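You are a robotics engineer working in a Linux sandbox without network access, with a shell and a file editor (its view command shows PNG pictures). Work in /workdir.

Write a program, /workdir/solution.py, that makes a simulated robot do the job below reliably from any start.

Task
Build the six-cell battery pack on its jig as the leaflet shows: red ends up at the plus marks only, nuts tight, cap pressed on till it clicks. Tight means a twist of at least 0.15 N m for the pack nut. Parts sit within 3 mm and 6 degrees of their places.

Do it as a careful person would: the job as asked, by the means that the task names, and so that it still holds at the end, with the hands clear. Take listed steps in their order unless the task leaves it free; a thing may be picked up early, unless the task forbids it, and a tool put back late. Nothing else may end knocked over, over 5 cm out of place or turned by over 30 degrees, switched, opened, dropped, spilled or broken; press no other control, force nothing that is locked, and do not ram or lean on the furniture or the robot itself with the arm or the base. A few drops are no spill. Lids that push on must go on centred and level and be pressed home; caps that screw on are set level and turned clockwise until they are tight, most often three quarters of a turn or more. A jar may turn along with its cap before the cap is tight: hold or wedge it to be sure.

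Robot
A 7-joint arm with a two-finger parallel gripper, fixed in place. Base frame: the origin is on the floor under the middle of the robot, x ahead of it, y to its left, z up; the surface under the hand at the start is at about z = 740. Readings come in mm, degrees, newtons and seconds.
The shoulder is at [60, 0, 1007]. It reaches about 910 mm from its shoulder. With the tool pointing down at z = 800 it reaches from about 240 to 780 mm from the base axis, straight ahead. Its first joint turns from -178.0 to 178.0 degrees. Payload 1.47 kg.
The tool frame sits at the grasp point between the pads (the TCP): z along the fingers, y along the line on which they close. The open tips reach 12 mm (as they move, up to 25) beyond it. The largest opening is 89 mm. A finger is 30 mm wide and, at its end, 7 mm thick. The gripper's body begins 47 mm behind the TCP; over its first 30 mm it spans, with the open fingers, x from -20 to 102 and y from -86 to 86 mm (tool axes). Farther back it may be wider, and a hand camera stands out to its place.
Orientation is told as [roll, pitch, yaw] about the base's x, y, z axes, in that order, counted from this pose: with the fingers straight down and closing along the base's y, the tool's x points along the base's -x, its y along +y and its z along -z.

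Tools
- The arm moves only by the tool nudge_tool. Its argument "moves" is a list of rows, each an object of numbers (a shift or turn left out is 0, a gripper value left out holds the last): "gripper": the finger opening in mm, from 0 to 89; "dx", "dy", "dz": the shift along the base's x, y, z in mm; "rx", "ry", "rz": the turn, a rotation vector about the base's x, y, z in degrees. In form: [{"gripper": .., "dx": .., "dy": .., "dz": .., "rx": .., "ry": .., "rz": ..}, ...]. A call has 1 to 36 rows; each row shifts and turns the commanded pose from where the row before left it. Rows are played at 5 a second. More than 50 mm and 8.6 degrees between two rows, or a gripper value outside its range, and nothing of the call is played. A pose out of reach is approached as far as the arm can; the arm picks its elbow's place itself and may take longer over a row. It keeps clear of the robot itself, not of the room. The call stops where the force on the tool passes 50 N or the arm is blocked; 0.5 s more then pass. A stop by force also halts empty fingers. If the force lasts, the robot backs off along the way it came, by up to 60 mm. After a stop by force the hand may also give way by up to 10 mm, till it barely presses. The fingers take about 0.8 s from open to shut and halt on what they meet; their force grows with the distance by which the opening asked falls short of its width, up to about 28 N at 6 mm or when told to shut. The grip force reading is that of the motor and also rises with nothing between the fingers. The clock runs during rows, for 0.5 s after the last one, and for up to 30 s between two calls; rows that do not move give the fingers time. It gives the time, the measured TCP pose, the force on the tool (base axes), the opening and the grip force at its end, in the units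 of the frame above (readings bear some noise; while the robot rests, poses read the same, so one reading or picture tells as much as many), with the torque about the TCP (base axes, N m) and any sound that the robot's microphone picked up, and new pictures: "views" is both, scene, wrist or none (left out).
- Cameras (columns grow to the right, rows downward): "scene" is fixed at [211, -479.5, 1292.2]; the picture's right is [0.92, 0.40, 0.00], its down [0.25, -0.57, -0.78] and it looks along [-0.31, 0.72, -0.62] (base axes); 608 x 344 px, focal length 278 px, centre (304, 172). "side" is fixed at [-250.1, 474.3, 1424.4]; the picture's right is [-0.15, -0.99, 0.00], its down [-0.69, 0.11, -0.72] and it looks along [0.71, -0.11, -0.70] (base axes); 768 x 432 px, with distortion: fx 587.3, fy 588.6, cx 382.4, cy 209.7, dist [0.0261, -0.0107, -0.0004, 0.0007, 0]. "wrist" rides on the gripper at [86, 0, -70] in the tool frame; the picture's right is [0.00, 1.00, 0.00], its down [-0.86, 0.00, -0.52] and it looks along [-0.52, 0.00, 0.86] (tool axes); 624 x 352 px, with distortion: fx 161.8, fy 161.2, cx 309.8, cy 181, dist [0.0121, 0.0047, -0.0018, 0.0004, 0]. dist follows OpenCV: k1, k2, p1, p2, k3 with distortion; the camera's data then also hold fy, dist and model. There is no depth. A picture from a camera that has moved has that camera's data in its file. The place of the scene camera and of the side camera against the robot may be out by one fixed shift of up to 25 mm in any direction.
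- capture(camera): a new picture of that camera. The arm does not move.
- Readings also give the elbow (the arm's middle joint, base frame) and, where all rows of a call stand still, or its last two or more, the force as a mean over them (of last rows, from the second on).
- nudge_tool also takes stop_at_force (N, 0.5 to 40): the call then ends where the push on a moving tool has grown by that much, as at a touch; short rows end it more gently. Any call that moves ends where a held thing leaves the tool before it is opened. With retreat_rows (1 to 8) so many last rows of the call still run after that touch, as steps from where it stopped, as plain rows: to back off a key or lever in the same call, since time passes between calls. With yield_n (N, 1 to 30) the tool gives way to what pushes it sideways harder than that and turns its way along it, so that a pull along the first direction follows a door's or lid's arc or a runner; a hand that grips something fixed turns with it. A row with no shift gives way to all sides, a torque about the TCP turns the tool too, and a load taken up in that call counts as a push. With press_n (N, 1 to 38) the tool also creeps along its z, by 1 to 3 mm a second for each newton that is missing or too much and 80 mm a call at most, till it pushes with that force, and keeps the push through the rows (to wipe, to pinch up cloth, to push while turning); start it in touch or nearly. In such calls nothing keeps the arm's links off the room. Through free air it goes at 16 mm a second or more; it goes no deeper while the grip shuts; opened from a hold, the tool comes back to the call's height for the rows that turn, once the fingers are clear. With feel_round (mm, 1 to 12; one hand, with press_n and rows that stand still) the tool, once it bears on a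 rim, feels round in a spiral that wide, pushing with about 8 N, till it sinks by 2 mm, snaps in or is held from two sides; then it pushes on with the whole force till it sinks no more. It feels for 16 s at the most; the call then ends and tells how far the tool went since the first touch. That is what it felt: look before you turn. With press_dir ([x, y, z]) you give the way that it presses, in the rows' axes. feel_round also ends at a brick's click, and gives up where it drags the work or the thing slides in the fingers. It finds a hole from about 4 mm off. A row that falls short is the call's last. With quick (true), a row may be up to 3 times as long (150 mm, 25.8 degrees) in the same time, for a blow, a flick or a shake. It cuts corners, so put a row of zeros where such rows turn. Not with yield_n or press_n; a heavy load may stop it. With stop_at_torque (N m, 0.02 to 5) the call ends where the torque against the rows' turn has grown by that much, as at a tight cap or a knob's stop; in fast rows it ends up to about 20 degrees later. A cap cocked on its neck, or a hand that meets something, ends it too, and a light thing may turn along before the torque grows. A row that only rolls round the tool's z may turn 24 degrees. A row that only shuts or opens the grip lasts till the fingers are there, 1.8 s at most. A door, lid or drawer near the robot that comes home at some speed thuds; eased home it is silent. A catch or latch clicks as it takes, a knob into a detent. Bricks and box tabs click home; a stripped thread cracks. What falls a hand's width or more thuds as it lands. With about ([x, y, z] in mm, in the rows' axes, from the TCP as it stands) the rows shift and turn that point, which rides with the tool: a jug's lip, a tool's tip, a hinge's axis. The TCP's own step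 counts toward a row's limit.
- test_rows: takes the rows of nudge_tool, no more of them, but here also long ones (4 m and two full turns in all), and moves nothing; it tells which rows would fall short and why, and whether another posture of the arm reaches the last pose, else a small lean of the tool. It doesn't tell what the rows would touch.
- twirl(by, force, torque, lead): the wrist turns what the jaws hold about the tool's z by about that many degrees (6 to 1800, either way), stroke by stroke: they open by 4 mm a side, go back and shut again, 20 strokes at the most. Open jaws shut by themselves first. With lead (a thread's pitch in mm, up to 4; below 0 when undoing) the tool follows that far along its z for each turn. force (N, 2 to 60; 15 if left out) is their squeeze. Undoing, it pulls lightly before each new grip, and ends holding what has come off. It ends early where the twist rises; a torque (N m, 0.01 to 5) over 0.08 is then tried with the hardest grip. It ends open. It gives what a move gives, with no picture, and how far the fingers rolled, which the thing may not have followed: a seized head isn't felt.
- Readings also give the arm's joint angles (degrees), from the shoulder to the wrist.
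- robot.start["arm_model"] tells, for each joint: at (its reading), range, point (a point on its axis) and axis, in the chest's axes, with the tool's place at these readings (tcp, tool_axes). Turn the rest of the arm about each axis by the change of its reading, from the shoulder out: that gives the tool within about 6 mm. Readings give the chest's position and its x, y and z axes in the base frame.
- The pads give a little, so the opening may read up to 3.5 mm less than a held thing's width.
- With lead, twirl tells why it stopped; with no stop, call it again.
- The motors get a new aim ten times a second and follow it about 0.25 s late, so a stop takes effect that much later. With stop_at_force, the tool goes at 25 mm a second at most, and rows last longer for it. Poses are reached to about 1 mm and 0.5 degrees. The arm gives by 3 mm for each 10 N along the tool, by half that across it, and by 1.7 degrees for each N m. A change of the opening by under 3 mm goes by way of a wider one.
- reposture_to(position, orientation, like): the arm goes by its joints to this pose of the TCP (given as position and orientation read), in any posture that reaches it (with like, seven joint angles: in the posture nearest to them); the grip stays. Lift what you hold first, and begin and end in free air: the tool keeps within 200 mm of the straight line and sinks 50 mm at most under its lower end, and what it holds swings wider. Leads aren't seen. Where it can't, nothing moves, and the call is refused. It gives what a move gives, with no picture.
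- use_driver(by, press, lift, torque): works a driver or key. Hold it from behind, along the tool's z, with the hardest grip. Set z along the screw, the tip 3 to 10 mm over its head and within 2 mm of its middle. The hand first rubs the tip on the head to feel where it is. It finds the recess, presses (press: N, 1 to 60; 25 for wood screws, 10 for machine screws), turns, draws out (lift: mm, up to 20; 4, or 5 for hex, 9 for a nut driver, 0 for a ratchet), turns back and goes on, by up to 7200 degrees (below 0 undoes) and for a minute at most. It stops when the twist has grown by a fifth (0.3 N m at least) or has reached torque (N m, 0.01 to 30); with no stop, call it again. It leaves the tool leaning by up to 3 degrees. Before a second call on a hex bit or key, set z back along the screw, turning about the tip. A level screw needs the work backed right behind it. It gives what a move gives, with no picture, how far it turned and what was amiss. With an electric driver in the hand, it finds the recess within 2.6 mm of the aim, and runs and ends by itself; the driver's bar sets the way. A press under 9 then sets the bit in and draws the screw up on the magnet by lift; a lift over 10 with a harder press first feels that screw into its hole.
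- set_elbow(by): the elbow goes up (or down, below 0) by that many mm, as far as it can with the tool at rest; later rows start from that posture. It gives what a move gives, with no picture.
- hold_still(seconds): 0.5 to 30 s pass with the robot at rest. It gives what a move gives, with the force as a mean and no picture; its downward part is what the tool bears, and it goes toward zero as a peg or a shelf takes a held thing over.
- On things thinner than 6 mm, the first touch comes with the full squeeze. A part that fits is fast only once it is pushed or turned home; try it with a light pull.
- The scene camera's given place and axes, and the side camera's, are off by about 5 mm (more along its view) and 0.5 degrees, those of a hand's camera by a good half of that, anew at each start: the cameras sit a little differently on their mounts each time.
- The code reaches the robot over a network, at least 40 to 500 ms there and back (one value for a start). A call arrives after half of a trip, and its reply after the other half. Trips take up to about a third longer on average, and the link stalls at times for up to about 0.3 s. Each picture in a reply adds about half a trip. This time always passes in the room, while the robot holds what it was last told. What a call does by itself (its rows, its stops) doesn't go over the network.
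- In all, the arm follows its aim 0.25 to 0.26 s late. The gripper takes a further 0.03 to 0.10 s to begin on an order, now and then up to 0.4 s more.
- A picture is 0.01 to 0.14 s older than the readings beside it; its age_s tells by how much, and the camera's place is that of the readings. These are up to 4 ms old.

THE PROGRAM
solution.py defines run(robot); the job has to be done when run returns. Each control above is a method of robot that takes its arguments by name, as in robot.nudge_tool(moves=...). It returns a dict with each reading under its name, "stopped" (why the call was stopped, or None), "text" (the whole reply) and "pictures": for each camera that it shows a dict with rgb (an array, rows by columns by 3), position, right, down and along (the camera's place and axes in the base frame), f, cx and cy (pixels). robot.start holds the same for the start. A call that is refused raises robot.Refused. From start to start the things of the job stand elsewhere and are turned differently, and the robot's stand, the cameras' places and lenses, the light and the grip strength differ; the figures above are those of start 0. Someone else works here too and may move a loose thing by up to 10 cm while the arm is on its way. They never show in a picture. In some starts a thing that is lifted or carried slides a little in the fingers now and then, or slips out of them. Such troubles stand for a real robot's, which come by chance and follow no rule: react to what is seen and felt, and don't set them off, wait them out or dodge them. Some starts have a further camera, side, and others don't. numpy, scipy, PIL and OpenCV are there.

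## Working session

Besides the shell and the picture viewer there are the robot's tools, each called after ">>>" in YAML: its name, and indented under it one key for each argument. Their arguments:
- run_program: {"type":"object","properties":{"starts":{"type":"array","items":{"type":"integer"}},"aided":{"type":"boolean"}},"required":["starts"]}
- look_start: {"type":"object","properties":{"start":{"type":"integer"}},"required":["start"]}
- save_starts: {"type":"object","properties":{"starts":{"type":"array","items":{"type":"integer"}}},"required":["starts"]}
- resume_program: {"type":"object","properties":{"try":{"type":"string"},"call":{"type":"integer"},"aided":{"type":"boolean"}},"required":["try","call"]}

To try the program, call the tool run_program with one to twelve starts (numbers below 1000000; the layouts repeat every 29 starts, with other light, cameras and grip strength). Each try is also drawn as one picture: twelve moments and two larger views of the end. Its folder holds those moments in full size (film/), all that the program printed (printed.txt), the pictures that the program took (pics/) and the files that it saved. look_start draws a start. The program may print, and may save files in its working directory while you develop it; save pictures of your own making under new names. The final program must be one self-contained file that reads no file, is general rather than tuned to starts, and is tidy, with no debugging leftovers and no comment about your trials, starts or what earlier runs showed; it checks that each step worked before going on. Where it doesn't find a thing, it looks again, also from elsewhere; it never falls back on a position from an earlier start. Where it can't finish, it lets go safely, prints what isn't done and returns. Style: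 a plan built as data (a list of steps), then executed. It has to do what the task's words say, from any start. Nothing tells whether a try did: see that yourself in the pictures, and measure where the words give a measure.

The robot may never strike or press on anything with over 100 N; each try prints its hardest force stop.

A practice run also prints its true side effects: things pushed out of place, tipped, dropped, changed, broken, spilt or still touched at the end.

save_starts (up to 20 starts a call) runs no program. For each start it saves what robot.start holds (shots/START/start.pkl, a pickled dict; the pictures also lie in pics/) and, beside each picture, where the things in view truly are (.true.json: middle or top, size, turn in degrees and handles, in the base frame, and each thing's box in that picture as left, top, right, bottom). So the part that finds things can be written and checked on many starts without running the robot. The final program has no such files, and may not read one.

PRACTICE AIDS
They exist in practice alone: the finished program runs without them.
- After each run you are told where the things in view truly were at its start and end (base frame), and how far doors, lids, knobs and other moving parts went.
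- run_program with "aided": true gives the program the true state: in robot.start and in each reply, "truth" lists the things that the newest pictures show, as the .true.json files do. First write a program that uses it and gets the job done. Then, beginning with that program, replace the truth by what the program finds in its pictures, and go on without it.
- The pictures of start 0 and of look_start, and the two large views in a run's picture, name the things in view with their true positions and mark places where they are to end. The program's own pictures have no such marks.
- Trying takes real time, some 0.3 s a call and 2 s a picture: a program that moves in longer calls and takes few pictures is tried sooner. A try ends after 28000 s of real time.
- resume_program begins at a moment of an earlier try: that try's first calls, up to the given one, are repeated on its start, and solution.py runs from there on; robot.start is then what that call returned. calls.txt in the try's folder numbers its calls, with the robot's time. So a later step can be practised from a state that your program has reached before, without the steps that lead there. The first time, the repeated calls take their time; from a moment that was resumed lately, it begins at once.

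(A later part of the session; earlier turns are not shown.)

View /workdir/runs/023_start14/film.png

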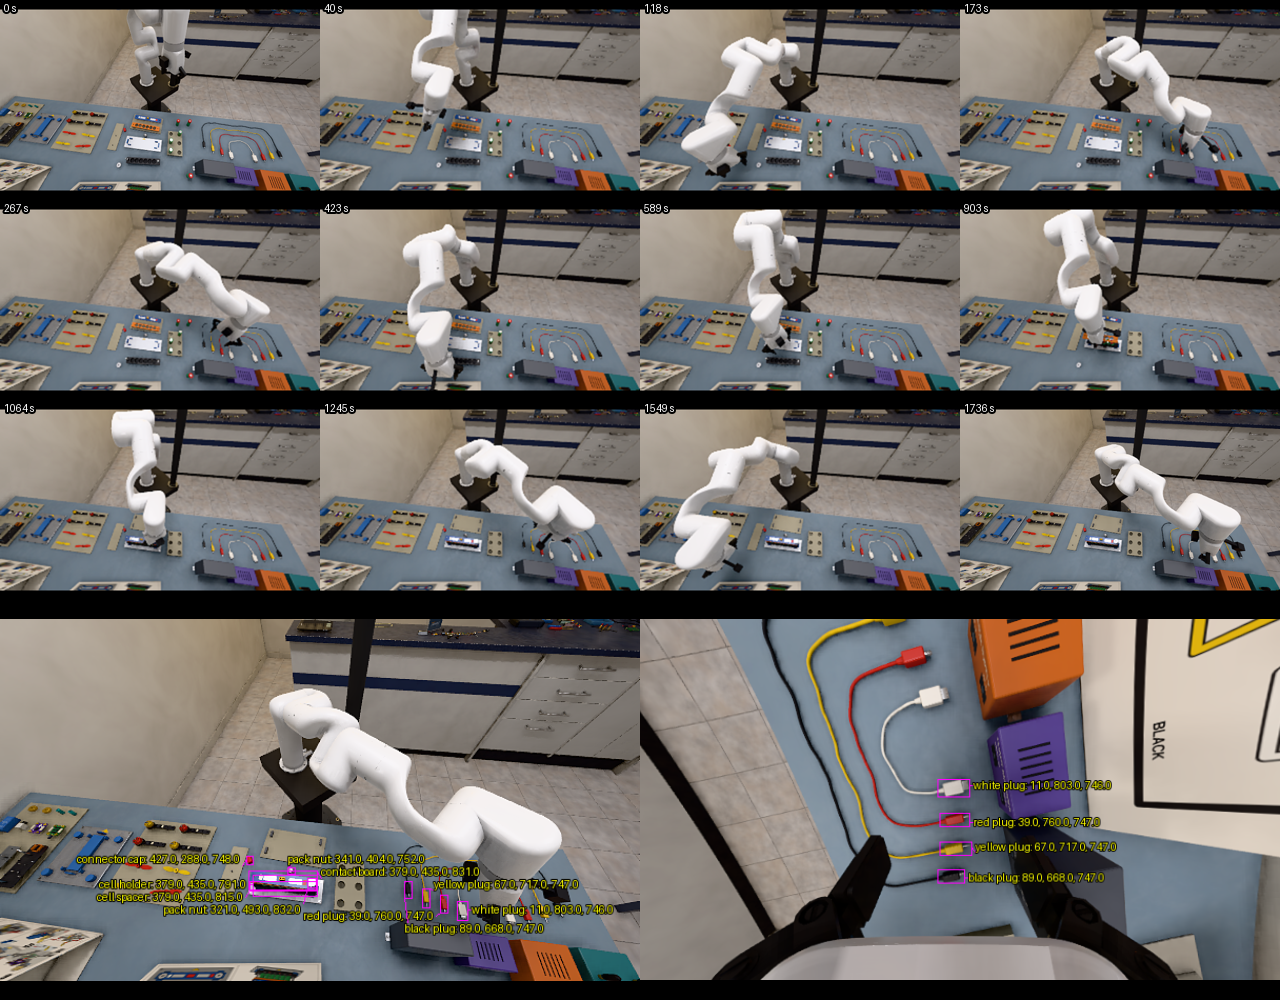

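```bash
cd /workdir; ls; wc -l src/*.py; ls w; ls runs | tail -20; cat src/a_geom.py src/b_shapes.py
```

```text
pics
runs
shots
solution.py
src
src_v1
start0
w
  169 src/a_geom.py
  379 src/b_shapes.py
  277 src/c_photo.py
  233 src/c_search.py
  187 src/d_arm.py
   69 src/e_bench.py
  149 src/f_mover.py
  206 src/g_scout.py
  182 src/h_handler.py
  252 src/i_builder.py
 2103 total
a.png
b.png
b1.py
c.png
cal0.py
cl.py
dev.py
dims.py
e1.py
e10.py
e11.py
e12.py
e13.py
e14.py
e15.py
e2.py
e3.py
e4.py
e5.py
e6.py
e7.py
e8.py
e9.py
hook.py
lg.py
load.py
m1.py
m2.py
m3.py
m4.py
m5.py
m6.py
m7.py
m8.py
m9.py
mk.sh
sheet.py
t1.py
t10.py
t11.py
t12.py
t13.py
t14.py
t2.py
t3.py
t4.py
t5.py
t6.py
t7.py
t8.py
t9.py
truth.py
view.py
xlib.py
xp.py
017_start12
017_start14
017_start3
017_start7
017_start8
017_start9
018_start14
018_start19
018_start5
018_start7
019_start14
019_start19
019_start5
020_start34
021_start0
022_start0
023_start14
023_start19
023_start26
023_start5
import itertools
import re
from collections import namedtuple

import cv2
import numpy as np
from scipy import ndimage
from scipy.spatial import ConvexHull
from scipy.spatial.transform import Rotation

X, Y, Z = np.eye(3)
TABLE = 740.0
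BASE_RADIUS = 160.0


# ---------------------------------------------------------------- geometry

def unit(v):
    v = np.asarray(v, float)
    return v / np.maximum(np.linalg.norm(v, axis=-1, keepdims=True), 1e-9)


def spin(axis, degrees):
    return cv2.Rodrigues(unit(axis) * np.radians(degrees))[0]


def rotvec(R):
    """The rotation vector of R, in degrees."""
    return Rotation.from_matrix(R).as_rotvec(degrees=True)


def pose(p=(0, 0, 0), R=None):
    T = np.eye(4)
    T[:3, 3] = p
    if R is not None:
        T[:3, :3] = R
    return T


def inverse(T):
    return pose(-T[:3, :3].T @ T[:3, 3], T[:3, :3].T)


def apply(T, points):
    return np.asarray(points, float) @ T[:3, :3].T + T[:3, 3]


def shifted(T, by):
    return pose(T[:3, 3] + by, T[:3, :3])


def twisted(T, twist):
    """T shifted by twist[:3] and turned about its own origin by twist[3:] (radians)."""
    return pose(T[:3, 3] + twist[:3], cv2.Rodrigues(np.array(twist[3:], float))[0] @ T[:3, :3])


def gap(A, B):
    """Distance (mm) and angle (degrees) between two poses."""
    cosine = (np.trace(A[:3, :3].T @ B[:3, :3]) - 1) / 2
    return np.linalg.norm(A[:3, 3] - B[:3, 3]), np.degrees(np.arccos(np.clip(cosine, -1, 1)))


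def blend(A, B, share):
    return twisted(A, share * np.r_[B[:3, 3] - A[:3, 3], np.radians(rotvec(B[:3, :3] @ A[:3, :3].T))])


def angle(a, b):
    return np.degrees(np.arccos(np.clip(unit(a) @ unit(b), -1, 1)))


def swing(a, b):
    """The least rotation that takes direction a to direction b."""
    axis = np.cross(a, b)
    if np.linalg.norm(axis) < 1e-9:
        axis = np.cross(a, X if abs(unit(a)[0]) < 0.9 else Y)
    return spin(axis, angle(a, b))


def heading(v):
    return np.degrees(np.arctan2(v[1], v[0]))


def wrap(degrees):
    return (degrees + 180) % 360 - 180


def level(p, yaw=0.0):
    return pose(p, spin(Z, yaw))


def tilt_of(T):
    return angle(T[:3, 2], Z)


class Solids:
    """Boxes and cylinders (round about their own z), for lines of sight and clearances."""

    def __init__(self, items=()):
        self.items = list(items)
        self.frames = np.array([item[0] for item in self.items]).reshape(-1, 4, 4)
        self.half = np.array([item[1] for item in self.items], float).reshape(-1, 3)
        self.round = np.array([item[2] for item in self.items], bool)

    def __add__(self, other):
        return Solids(self.items + other.items)

    def at(self, T):
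        return Solids((T @ frame, half, is_round) for frame, half, is_round in self.items)

    def bounds(self, T=np.eye(4)):
        """The lowest and the highest corner of a box round them all, when carried by T."""
        frames = T @ self.frames
        reach = (np.abs(frames[:, :3, :3]) @ self.half[..., None])[..., 0]
        return (frames[:, :3, 3] - reach).min(0), (frames[:, :3, 3] + reach).max(0)

    def local(self, points):
        return (points[None] - self.frames[:, None, :3, 3]) @ self.frames[:, :3, :3]

    def distances(self, points):
        """Signed distances, solids by points."""
        q = self.local(points)
        d = np.abs(q) - self.half[:, None]
        r = self.round
        d[r, :, 0] = np.hypot(q[r, :, 0], q[r, :, 1]) - self.half[r, :1]
        d[r, :, 1] = -1e3
        return np.sqrt((np.maximum(d, 0) ** 2).sum(2)) + np.minimum(d.max(2), 0)

    def clearance(self, points):
        return self.distances(points).min(0, initial=np.inf)

    def hide(self, eye, points, grow=-0.3):
        """Which points are hidden from the eye."""
        if not self.items:
            return np.zeros(len(points), bool)
        o = self.local(eye[None])
        d = self.local(points) - o
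        d[np.abs(d) < 1e-9] = 1e-9
        half = np.maximum(self.half + grow, 0.01)[:, None]
        t0, t1 = (-half - o) / d, (half - o) / d
        enter, leave = np.minimum(t0, t1).max(2), np.maximum(t0, t1).min(2)
        r = self.round
        a = (d[r, :, :2] ** 2).sum(2)
        b = (d[r, :, :2] * o[r, :, :2]).sum(2)
        c = (o[r, :, :2] ** 2).sum(2) - half[r, :, 0] ** 2
        root = np.sqrt(np.maximum(b * b - a * c, 0))
        enter[r] = np.maximum(enter[r], (-b - root) / a)
        leave[r] = np.minimum(leave[r], (-b + root) / a)
        return ((enter < leave) & (enter < 1) & (leave > 0)).any(0)

    def skin(self, step):
        """Points spread over the surfaces."""
        points = []
        for frame, half, is_round in self.items:
            axes = [np.linspace(-1, 1, int(np.ceil(2 * h / step)) + 1) for h in half]
            q = np.stack(np.meshgrid(*axes), -1).reshape(-1, 3)
            q = q[np.abs(q).max(1) > 0.999]
            if is_round:
                q[:, :2] = unit(q[:, :2]) * np.abs(q[:, :2]).max(1, keepdims=True)
            points.append(apply(frame, q * half))
        return np.concatenate(points)


def block(xs, ys, zs):
    bounds = np.array([xs, ys, zs], float)
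    return pose(bounds.mean(1)), np.abs(bounds[:, 1] - bounds[:, 0]) / 2, False


def drum(x, y, radius, zs):
    return pose((x, y, np.mean(zs))), (radius, radius, abs(zs[1] - zs[0]) / 2), True


# ---------------------------------------------------------------- the parts

COLOURS = ("red", "orange", "yellow", "green", "blue", "black", "metal", "card", "bench", "any", "dot")


class Shape:
    """What a part looks like: solids, sampled edges and coloured spots, in its own frame."""

    def __init__(self, name, step, twins=(0,), ups=(Z,), slack=2.0, gloss=0.0):
        """twins: turns about z that look alike; ups: its axes that may point up at rest, to within slack degrees."""
        self.name, self.step, self.gloss = name, step, gloss
        self.twins, self.ups, self.slack = [level((0, 0, 0), yaw) for yaw in twins], np.array(ups), slack
        self.round = len(twins) > 2
        self.parts, self.rods = [], []
        self.edge_rows, self.spot_rows = [], []
        self.probes, self.stances, self.grips = [], [], []

    def edge(self, p, tangent, inward, normal, colour, weight):
        """One point of a face's rim; inward points over the face."""
        self.edge_rows.append(np.r_[p, tangent, inward, normal, COLOURS.index(colour), weight])

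    def spot(self, p, normal, colour):
        self.spot_rows.append(np.r_[p, normal, COLOURS.index(colour)])

    def probe(self, colours, weight, points):
        """Points that show one of the colours from all sides or, with a weight below 0, that don't."""
        self.probes += [(colour, weight, np.array(points, float)) for colour in colours.split()]

    def grip(self, point, yaw, width, bites, cost=0.0):
        """Fingers may close on the point along this heading, with their tips past it by one of the bites."""
        for twin in self.twins[:12] if self.round else [np.eye(4)]:
            self.grips.append((np.array(point, float), twin[:3, :3] @ spin(Z, yaw) @ X, width, bites, cost))

    def stance(self, rolls, span=360, step=15, heights=(0, 7), axis=X):
        """Ways to lie, one family for each roll about the axis: facing any way, on something of these heights."""
        skin = Solids(self.parts).skin(8.0)
        for roll in rolls:
            family = []
            for yaw, height in grid(range(0, span, step), heights):
                R = spin(Z, yaw) @ spin(axis, roll)
                low, high = (skin @ R.T).min(0), (skin @ R.T).max(0)
                family.append(pose((*-(low + high)[:2] / 2, height - low[2]), R))
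            self.stances.append(family)

    def polygon(self, corners, normal, colour, weight=1.0, sides=None):
        corners = np.array(corners, float)
        for i in range(len(corners)) if sides is None else sides:
            a, b = corners[i - 1], corners[i]
            tangent = unit(b - a)
            inward = np.cross(normal, tangent)
            inward *= np.sign(inward @ (corners.mean(0) - a))
            n = max(1, round(np.linalg.norm(b - a) / self.step))
            for t in (np.arange(n) + 0.8) / (n + 0.6):
                self.edge(a + t * (b - a), tangent, inward, normal, colour, weight)

    def patch(self, xs, ys, z, colour, weight=1.0):
        corners = [(xs[0], ys[0], z), (xs[1], ys[0], z), (xs[1], ys[1], z), (xs[0], ys[1], z)]
        self.polygon(corners, Z, colour, weight)

    def circle(self, x, y, z, radius, colour, weight=1.0, hole=False, up=1):
        n = max(10, round(2 * np.pi * radius / self.step))
        for a in np.arange(n) * 2 * np.pi / n:
            out = np.array([np.cos(a), np.sin(a), 0])
            self.edge(np.array([x, y, z]) + radius * out, np.cross(Z, out), out if hole else -out, up * Z, colour, weight)

    def hoop(self, z, radius, up, colour, weight):
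        """The end of a cylinder's wall; up tells which end."""
        n = max(10, round(2 * np.pi * radius / self.step))
        for a in np.arange(n) * 2 * np.pi / n:
            out = np.array([np.cos(a), np.sin(a), 0])
            self.edge(z * Z + radius * out, np.cross(Z, out), -up * Z, out, colour, weight)

    def box(self, xs, ys, zs, colour, weight=1.0, foot=0.0):
        """A block with the rim of its top; foot is the weight of its other edges."""
        self.parts.append(block(xs, ys, zs))
        self.patch(xs, ys, zs[1], colour, weight)
        ring = [(xs[0], ys[0]), (xs[1], ys[0]), (xs[1], ys[1]), (xs[0], ys[1])]
        for a, b, normal in zip(ring, ring[1:] + ring[:1], (-Y, X, Y, -X)):
            if foot:
                face = [(*a, zs[1]), (*a, zs[0]), (*b, zs[0]), (*b, zs[1])]
                self.polygon(face, normal, colour, foot, sides=(1, 2, 3))

    def guide(self, out, inner, outer, span):
        """One of the jig's blue guides, chamfered on its inner side."""
        along = np.abs(np.cross(Z, out))
        section = [(inner, JIG_TOP), (inner, 16.5), (inner + 2.0, 20.0), (outer, 20.0), (outer, JIG_TOP)]
        ends = [np.array([out * d + along * s + Z * z for d, z in section]) for s in sorted(span)]
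        self.parts.append(block(*zip(np.min(ends, (0, 1)), np.max(ends, (0, 1)) - Z)))
        self.polygon(ends[0], -along, "blue", sides=(1, 4))
        self.polygon(ends[1], along, "blue", sides=(1, 4))
        for i, normal, sides in ((0, -out, (0, 1, 3)), (1, unit(Z - 1.7 * out), (1, 3)), (2, Z, (1, 2, 3)), (3, out, (1, 2, 3))):
            self.polygon([ends[0][i], ends[0][i + 1], ends[1][i + 1], ends[1][i]], normal, "blue", sides=sides)
        for t in (0.3, 0.7):
            self.spot(t * ends[0][2] + (1 - t) * ends[1][2], Z, "blue")

    def rod(self, x, y, radius, zs, colour, weight=1.0):
        """A cylinder, seen by its outline."""
        self.parts.append(drum(x, y, radius, zs))
        n = max(2, round((zs[1] - zs[0]) / self.step))
        for t in (np.arange(n) + 0.5) / n:
            self.rods.append((x, y, zs[0] + t * (zs[1] - zs[0]), radius, COLOURS.index(colour), weight))

    def done(self):
        self.solids = Solids(self.parts)
        self.skin = self.solids.skin(5.0)
        self.edges = np.array(self.edge_rows)
        self.spots = np.array(self.spot_rows)
        self.rods = np.array(self.rods).reshape(-1, 6)
        self.middle = (self.skin.min(0) + self.skin.max(0)) / 2
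        self.radius = np.linalg.norm(self.skin - self.middle, axis=1).max()
        self.extent = np.ptp(self.skin, axis=0)
        self.corners = self.skin[ConvexHull(self.skin).vertices]
        self.small = self.radius < 20
        self.freedom = 1.2 / np.hypot(np.roll(self.extent, 1), np.roll(self.extent, 2))
        return self

    def outline(self, eye):
        """Edge rows that face an eye given in the part's frame."""
        sight = unit(eye - self.edges[:, :3])
        rows = [self.edges[(sight * self.edges[:, 9:12]).sum(1) > 0.12]]
        if len(self.rods):
            axis, radius = self.rods[:, :3], self.rods[:, 3:4]
            to_eye = (eye - axis) * (1, 1, 0)
            span = np.linalg.norm(to_eye, axis=1, keepdims=True)
            facing = unit(to_eye)
            cosine = np.minimum(radius / np.maximum(span, 1e-6), 1)
            seen = (span[:, 0] - radius[:, 0]) > 0.12 * np.abs(eye[2] - axis[:, 2])
            for side in (-1, 1):
                out = facing * cosine + side * np.cross(Z, facing) * np.sqrt(1 - cosine ** 2)
                rows.append(np.c_[axis + radius * out, np.tile(Z, (len(out), 1)), -out, out, self.rods[:, 4:]][seen])
        return np.concatenate(rows)


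SLOTS = (-60.0, -36.0, -12.0, 12.0, 36.0, 60.0)
POSTS = (-82.0, 82.0)
JIG_TOP, HOLDER_TOP, SLOT_FLOOR, SHOULDER, POST_TOP = 8.0, 26.2, 4.0, 62.0, 87.0
CELL_RADIUS = 10.3
BOARD_TOP, PLUG_TOP, CAP_TOP = 2.8, 16.5, 15.6
NUT_RADIUS, NUT_TOP, NUT_COLLAR = 11.8, 13.0, 4.0
EITHER_WAY, ANY_WAY = (0, 180), range(0, 360, 15)


def grid(*axes):
    return list(itertools.product(*axes))


def frame_round(x, y, zs):
    """Points on a level rectangle with these half sides."""
    xs, ys = (np.linspace(-h, h, max(2, round(h / 6)) + 2)[1:-1] for h in (x, y))
    return grid(xs, (-y, y), zs), grid((-x, x), ys, zs)


def ring(radius, zs):
    return [spin(Z, a) @ (radius, 0, z) for a, z in grid(range(0, 360, 45), zs)]


def make_jig():
    s = Shape("jig", 4.0)
    s.box((-112.6, 112.6), (-34.5, 34.5), (0, JIG_TOP), "metal", 0.5)
    for end in (-1, 1):
        s.guide(end * X, 93.5, 99.5, (-12, 12))
        for side in (-1, 1):
            s.guide(side * Y, 15.5, 20.5, (71 * end, 89 * end))
    s.polygon([(-12.5, -23, JIG_TOP), (12.5, -23, JIG_TOP), (0, -33, JIG_TOP)], Z, "yellow", 1.5)
    for x, y in ((-3, -26), (3, -26), (0, -28)):
        s.spot((x, y, JIG_TOP), Z, "yellow")
    for x, y in itertools.product((-50, -25, 25, 50), (-26, 26)):
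        s.spot((x, y, JIG_TOP), Z, "metal")
    s.probe("metal", 1.0, grid(range(-60, 61, 15), (-28, -10, 10, 28), [7]) + grid((-106, 106), (-20, 0, 20), [7]))
    s.probe("blue", 1.0, grid((-96, 96), (-6, 0, 6), [14]) + grid((-84, -76, 76, 84), (-18, 18), [14]))
    s.probe("yellow", 0.3, grid((-3, 3), [-26], [JIG_TOP]))
    for points in frame_round(121, 43, [4]):
        s.probe("metal", -0.4, points)
    s.stance([0], 360, 6, [0])
    return s.done()


def make_plate(name, x, y, top):
    s = Shape(name, 5.0, EITHER_WAY)
    s.box((-x, x), (-y, y), (0, top), "card", 1.0, 0.3)
    inner = grid(np.linspace(8 - x, x - 8, 5), np.linspace(8 - y, y - 8, 5), [top])
    for point in inner:
        s.spot(point, Z, "card")
    s.probe("card", 1.0, inner)
    for points in frame_round(x + 8, y + 8, [top]):
        s.probe("card", -0.5, points)
    s.stance([0], 180, 6, [0])
    return s


def make_stand():
    s = make_plate("cell stand", 44, 70, 20)
    for x, y in grid((-26, 26), (-52, 0, 52)):
        s.circle(x, y, 20, 11.2, "any", hole=True)
    return s.done()


def make_tray():
    s = make_plate("parts tray", 105, 55, 6)
    for x, y in grid((-87, 87), (-31, 31)):
        s.box((x - 4, x + 4), (y - 11, y + 11), (6, 15), "any", 0.5)
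    s.probe("orange blue", 0.8, grid((-60, -30, 0, 30, 60), (-31, 0, 31), [12]))
    return s.done()


def make_pegboard():
    s = make_plate("nut tray", 28, 85, 6)
    s.parts += [drum(0, y, 2.0, (6, 15)) for y in (-57, 0, 57)]
    return s.done()


def make_holder():
    s = Shape("holder", 4.0, ups=(Z, Y, -Y))
    s.box((-93, 93), (-15, 15), (0, HOLDER_TOP), "black", 1.0, 0.3)
    for x in SLOTS:
        s.circle(x, 0, HOLDER_TOP, 11.6, "any", 0.5, hole=True)
        for side in (-1, 1):
            s.spot((x + 12, 11 * side, HOLDER_TOP), Z, "black")
            s.spot((x - 12, 11 * side, HOLDER_TOP), Z, "black")
            s.spot((x + 12, 15 * side, 12), side * Y, "black")
    for x in POSTS:
        s.rod(x, 0, 4.8, (HOLDER_TOP, SHOULDER), "any", 0.3)
        s.rod(x, 0, 2.5, (SHOULDER, POST_TOP), "any", 1.0)
    s.probe("black", 1.0, grid(range(-88, 89, 11), (-10, 10), (5, 21)))
    s.probe("metal", 0.15, grid(POSTS, [0], (40, 50, 60, 70)))
    for points in frame_round(99, 21, (8, 22)):
        s.probe("black", -0.4, points)
    s.stance([0, 90, -90], 180, 6, [2])
    for x in (0, -24, 24):
        s.grip((x, 0, 13), 90, 30, (3, -2), abs(x) / 8)
    return s.done()


def make_cell():
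    """Its z points to the red end; the origin is in the middle."""
    s = Shape("cell", 3.0, ANY_WAY, (Z, Y, -Z), 10.0)
    s.rod(0, 0, CELL_RADIUS, (-35, 21), "green")
    s.rod(0, 0, CELL_RADIUS, (21, 34), "red")
    s.circle(0, 0, 34, CELL_RADIUS, "red")
    s.circle(0, 0, 35, 4.0, "any", 0.5)
    s.circle(0, 0, -35, CELL_RADIUS, "any", 0.7, up=-1)
    s.circle(0, 0, -35, 8.0, "any", 0.7, up=-1)
    for a in range(0, 360, 45):
        out = spin(Z, a) @ X
        for z, colour in ((-29, "green"), (-15, "green"), (0, "green"), (14, "green"), (28, "red")):
            s.spot(out * CELL_RADIUS + z * Z, out, colour)
        s.spot(out * 7.5 + 34 * Z, Z, "red")
        s.spot(out * 4.0 - 35 * Z, -Z, "metal")
    s.probe("green", 0.6, ring(6, (-22, -10, 2, 14)))
    s.probe("green red metal", 0.5, ring(5, (-28, -14, 0, 14, 28)))
    s.probe("green red metal", -0.5, ring(16, (-28, -14, 0, 14, 28)))
    s.probe("red", 0.3, ring(7, [31]))
    s.probe("metal", 0.3, ring(4, [-35]))
    s.probe("green", -0.3, ring(5, (-43, 29)))
    s.stance([0, 180], 1, heights=(0, 5, 12))
    s.stance([90])
    for z in (-20, 20):
        s.grip((0, 0, z), 0, 21, (10, 6, 2))
    return s.done()


def make_spacer():
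    s = Shape("spacer", 4.0, EITHER_WAY, (Z, Y, -Y))
    s.box((-93, 93), (-15, 15), (0, 10), "orange", 0.7, 0.5)
    for x in SLOTS:
        s.circle(x, 0, 10, 10.9, "orange", hole=True)
        for dx, y in itertools.product((-12, 12), (-10, 10)):
            s.spot((x + dx, y, 10), Z, "orange")
    for x in POSTS:
        s.circle(x, 0, 10, 2.7, "orange", hole=True)
        for y in (-9, 9):
            s.spot((x * 1.05, y, 10), Z, "orange")
    s.probe("orange", 1.0, grid(range(-72, 73, 24), (-11, 11), [6]) + grid((-88, -78, 78, 88), (-9, 9), [6]))
    for points in frame_round(99, 21, [6]):
        s.probe("orange", -0.5, points)
    s.stance([0, 90], 180, 6, (2, 14))
    for x in (0, -24, 24):
        s.grip((x, 0, 5), 90, 30, (5, 2.5), abs(x) / 8)
    return s.done()


def make_board():
    s = Shape("board", 3.0)
    s.box((-93, 93), (-15, 15), (0, BOARD_TOP), "blue", 0.3)
    for xs, colour in (((-67, -57), "red"), ((-54, -18), "metal"), ((18, 54), "metal"), ((57, 67), "metal")):
        s.patch(xs, (-7, 7), BOARD_TOP, colour)
        for y in (-3, 0, 3):
            s.spot((np.mean(xs), y, BOARD_TOP), Z, colour)
    for x in POSTS:
        s.circle(x, 0, BOARD_TOP, 2.7, "blue", hole=True)
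        for y in (-9, 9):
            s.spot((x, y, BOARD_TOP), Z, "blue")
            s.spot((x * 0.9, y, BOARD_TOP), Z, "blue")
    s.box((-8, 8), (-4, 4), (BOARD_TOP, PLUG_TOP), "yellow", 1.0, 0.5)
    for normal in (Z, Y, -Y):
        s.spot((0, 0, 10) + normal * (0, 4, 7), normal, "yellow")
    s.probe("blue", 1.0, grid(range(-84, 85, 12), (-11, 11), [2]) + grid((-88, -74, 74, 88), (-5, 5), [2]))
    s.probe("yellow", 0.3, grid((-4, 0, 4), [0], (6, 12)))
    s.probe("red", 0.2, grid([-62], (-3, 3), [BOARD_TOP]))
    s.probe("metal", 0.2, grid((-46, -36, -26, 26, 36, 46, 62), [0], [BOARD_TOP]))
    for points in frame_round(99, 21, [2]):
        s.probe("blue", -0.4, points)
    s.stance([0, 35, -35, 140, -140], 360, 8, (2, 12))
    s.grip((0, 0, 10), 90, 8, (5, 2))
    s.grip((0, 0, 10), 0, 16, (5, 2), 4.0)
    return s.done()


def make_nut():
    """It mirrors its surroundings, so its colour counts for little."""
    s = Shape("nut", 2.0, ANY_WAY, (Z, Y, -Z), 4.0, gloss=0.6)
    for radius, zs in ((NUT_RADIUS, (NUT_COLLAR, NUT_TOP)), (4.2, (0, NUT_COLLAR))):
        s.rod(0, 0, radius, zs, "any", 0.6)
        s.hoop(zs[0], radius, -1, "any", 0.4)
        s.circle(0, 0, zs[0], radius - 0.2, "any", 0.8, up=-1)
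    s.hoop(NUT_TOP, NUT_RADIUS, 1, "any", 0.4)
    s.circle(0, 0, NUT_TOP, NUT_RADIUS - 0.2, "any")
    s.circle(0, 0, NUT_TOP, 2.6, "any", 1.5, hole=True)
    s.circle(0, 0, 0, 2.6, "any", 1.0, hole=True, up=-1)
    for a in range(0, 360, 45):
        s.spot(spin(Z, a) @ X * 7 + NUT_TOP * Z, Z, "metal")
        s.spot(spin(Z, a) @ X * 9 + NUT_COLLAR * Z, -Z, "metal")
        s.spot(spin(Z, a) @ X * NUT_RADIUS + 9 * Z, spin(Z, a) @ X, "metal")
    s.probe("metal", 1.0, ring(7.5, [10]))
    s.probe("dot", 0.8, [(0, 0, NUT_TOP - 0.5)])
    s.probe("metal", -0.5, ring(17, [10]))
    s.probe("bench card", 0.15, ring(17, [10]))
    s.stance([0, 180], 1)
    s.stance([25, 50], step=30, heights=(0, 4))
    s.stance([90], heights=[0])
    s.grip((0, 0, 8.5), 0, 23.5, (4, 1, -2))
    return s.done()


def make_cap():
    s = Shape("cap", 2.0, EITHER_WAY, (Z, Y, -Y, X, -X, -Z), 10.0)
    s.box((-10.8, 10.8), (-6.8, 6.8), (0, CAP_TOP), "red", 1.0, 1.0)
    s.polygon([(-10.8, -6.8, 0), (10.8, -6.8, 0), (10.8, 6.8, 0), (-10.8, 6.8, 0)], -Z, "red")
    for normal in (X, -X, Y, -Y, Z, -Z):
        for a in (-1, 1):
            s.spot((0, 0, 8) + (normal + 0.4 * a * (1 - np.abs(normal))) * (11, 7, 8), normal, "red")
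    s.probe("red", 1.0, grid((-8, 0, 8), (-4, 4), (4, 12)))
    for points in frame_round(15, 11, (4, 12)):
        s.probe("red", -0.5, points)
    s.stance([0, 90], 180)
    s.stance([90], 180, axis=Y)
    s.grip((0, 0, 8), 90, 13.8, (3, 0, -3))
    s.grip((0, 0, 8), 0, 21.8, (3, 0, -3), 2.0)
    return s.done()


JIG, STAND, TRAY, PEGBOARD = make_jig(), make_stand(), make_tray(), make_pegboard()
HOLDER, CELL, SPACER, BOARD, NUT, CAP = make_holder(), make_cell(), make_spacer(), make_board(), make_nut(), make_cap()


def tip_reach(opening):
    """How far the finger tips stand beyond the TCP; they swing on 55 mm links."""
    return np.sqrt(55.0 ** 2 - (opening / 2 - 9.0) ** 2) - 29.8


def finger_solids(opening):
    y, z = opening / 2, tip_reach(opening)
    items = []
    for side in (-1, 1):
        for wide, ys, zs in ((15, (0, 8), (-10, 0)), (16, (0, 13), (-34, -10)), (16, (0, 25), (-52, -34)),
                             (14, (0, 42), (-100, -52))):
            items.append(block((-wide, wide), side * (y + np.array(ys)), z + np.array(zs)))
    return Solids(items)


PALM = Solids([block((-21, 21), (-52, 52), (-77, -47)), block((-38, 38), (-55, 55), (-150, -77))])
HOUSING = Solids([block((-26, 26), (-57, 57), (-77, -43)), block((-44, 44), (-61, 61), (-150, -72)),
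                  block((20, 109), (-22, 22), (-120, -50)), drum(0, 0, 55, (-300, -150))])


def hand_solids(opening):
    return finger_solids(opening) + HOUSING
```

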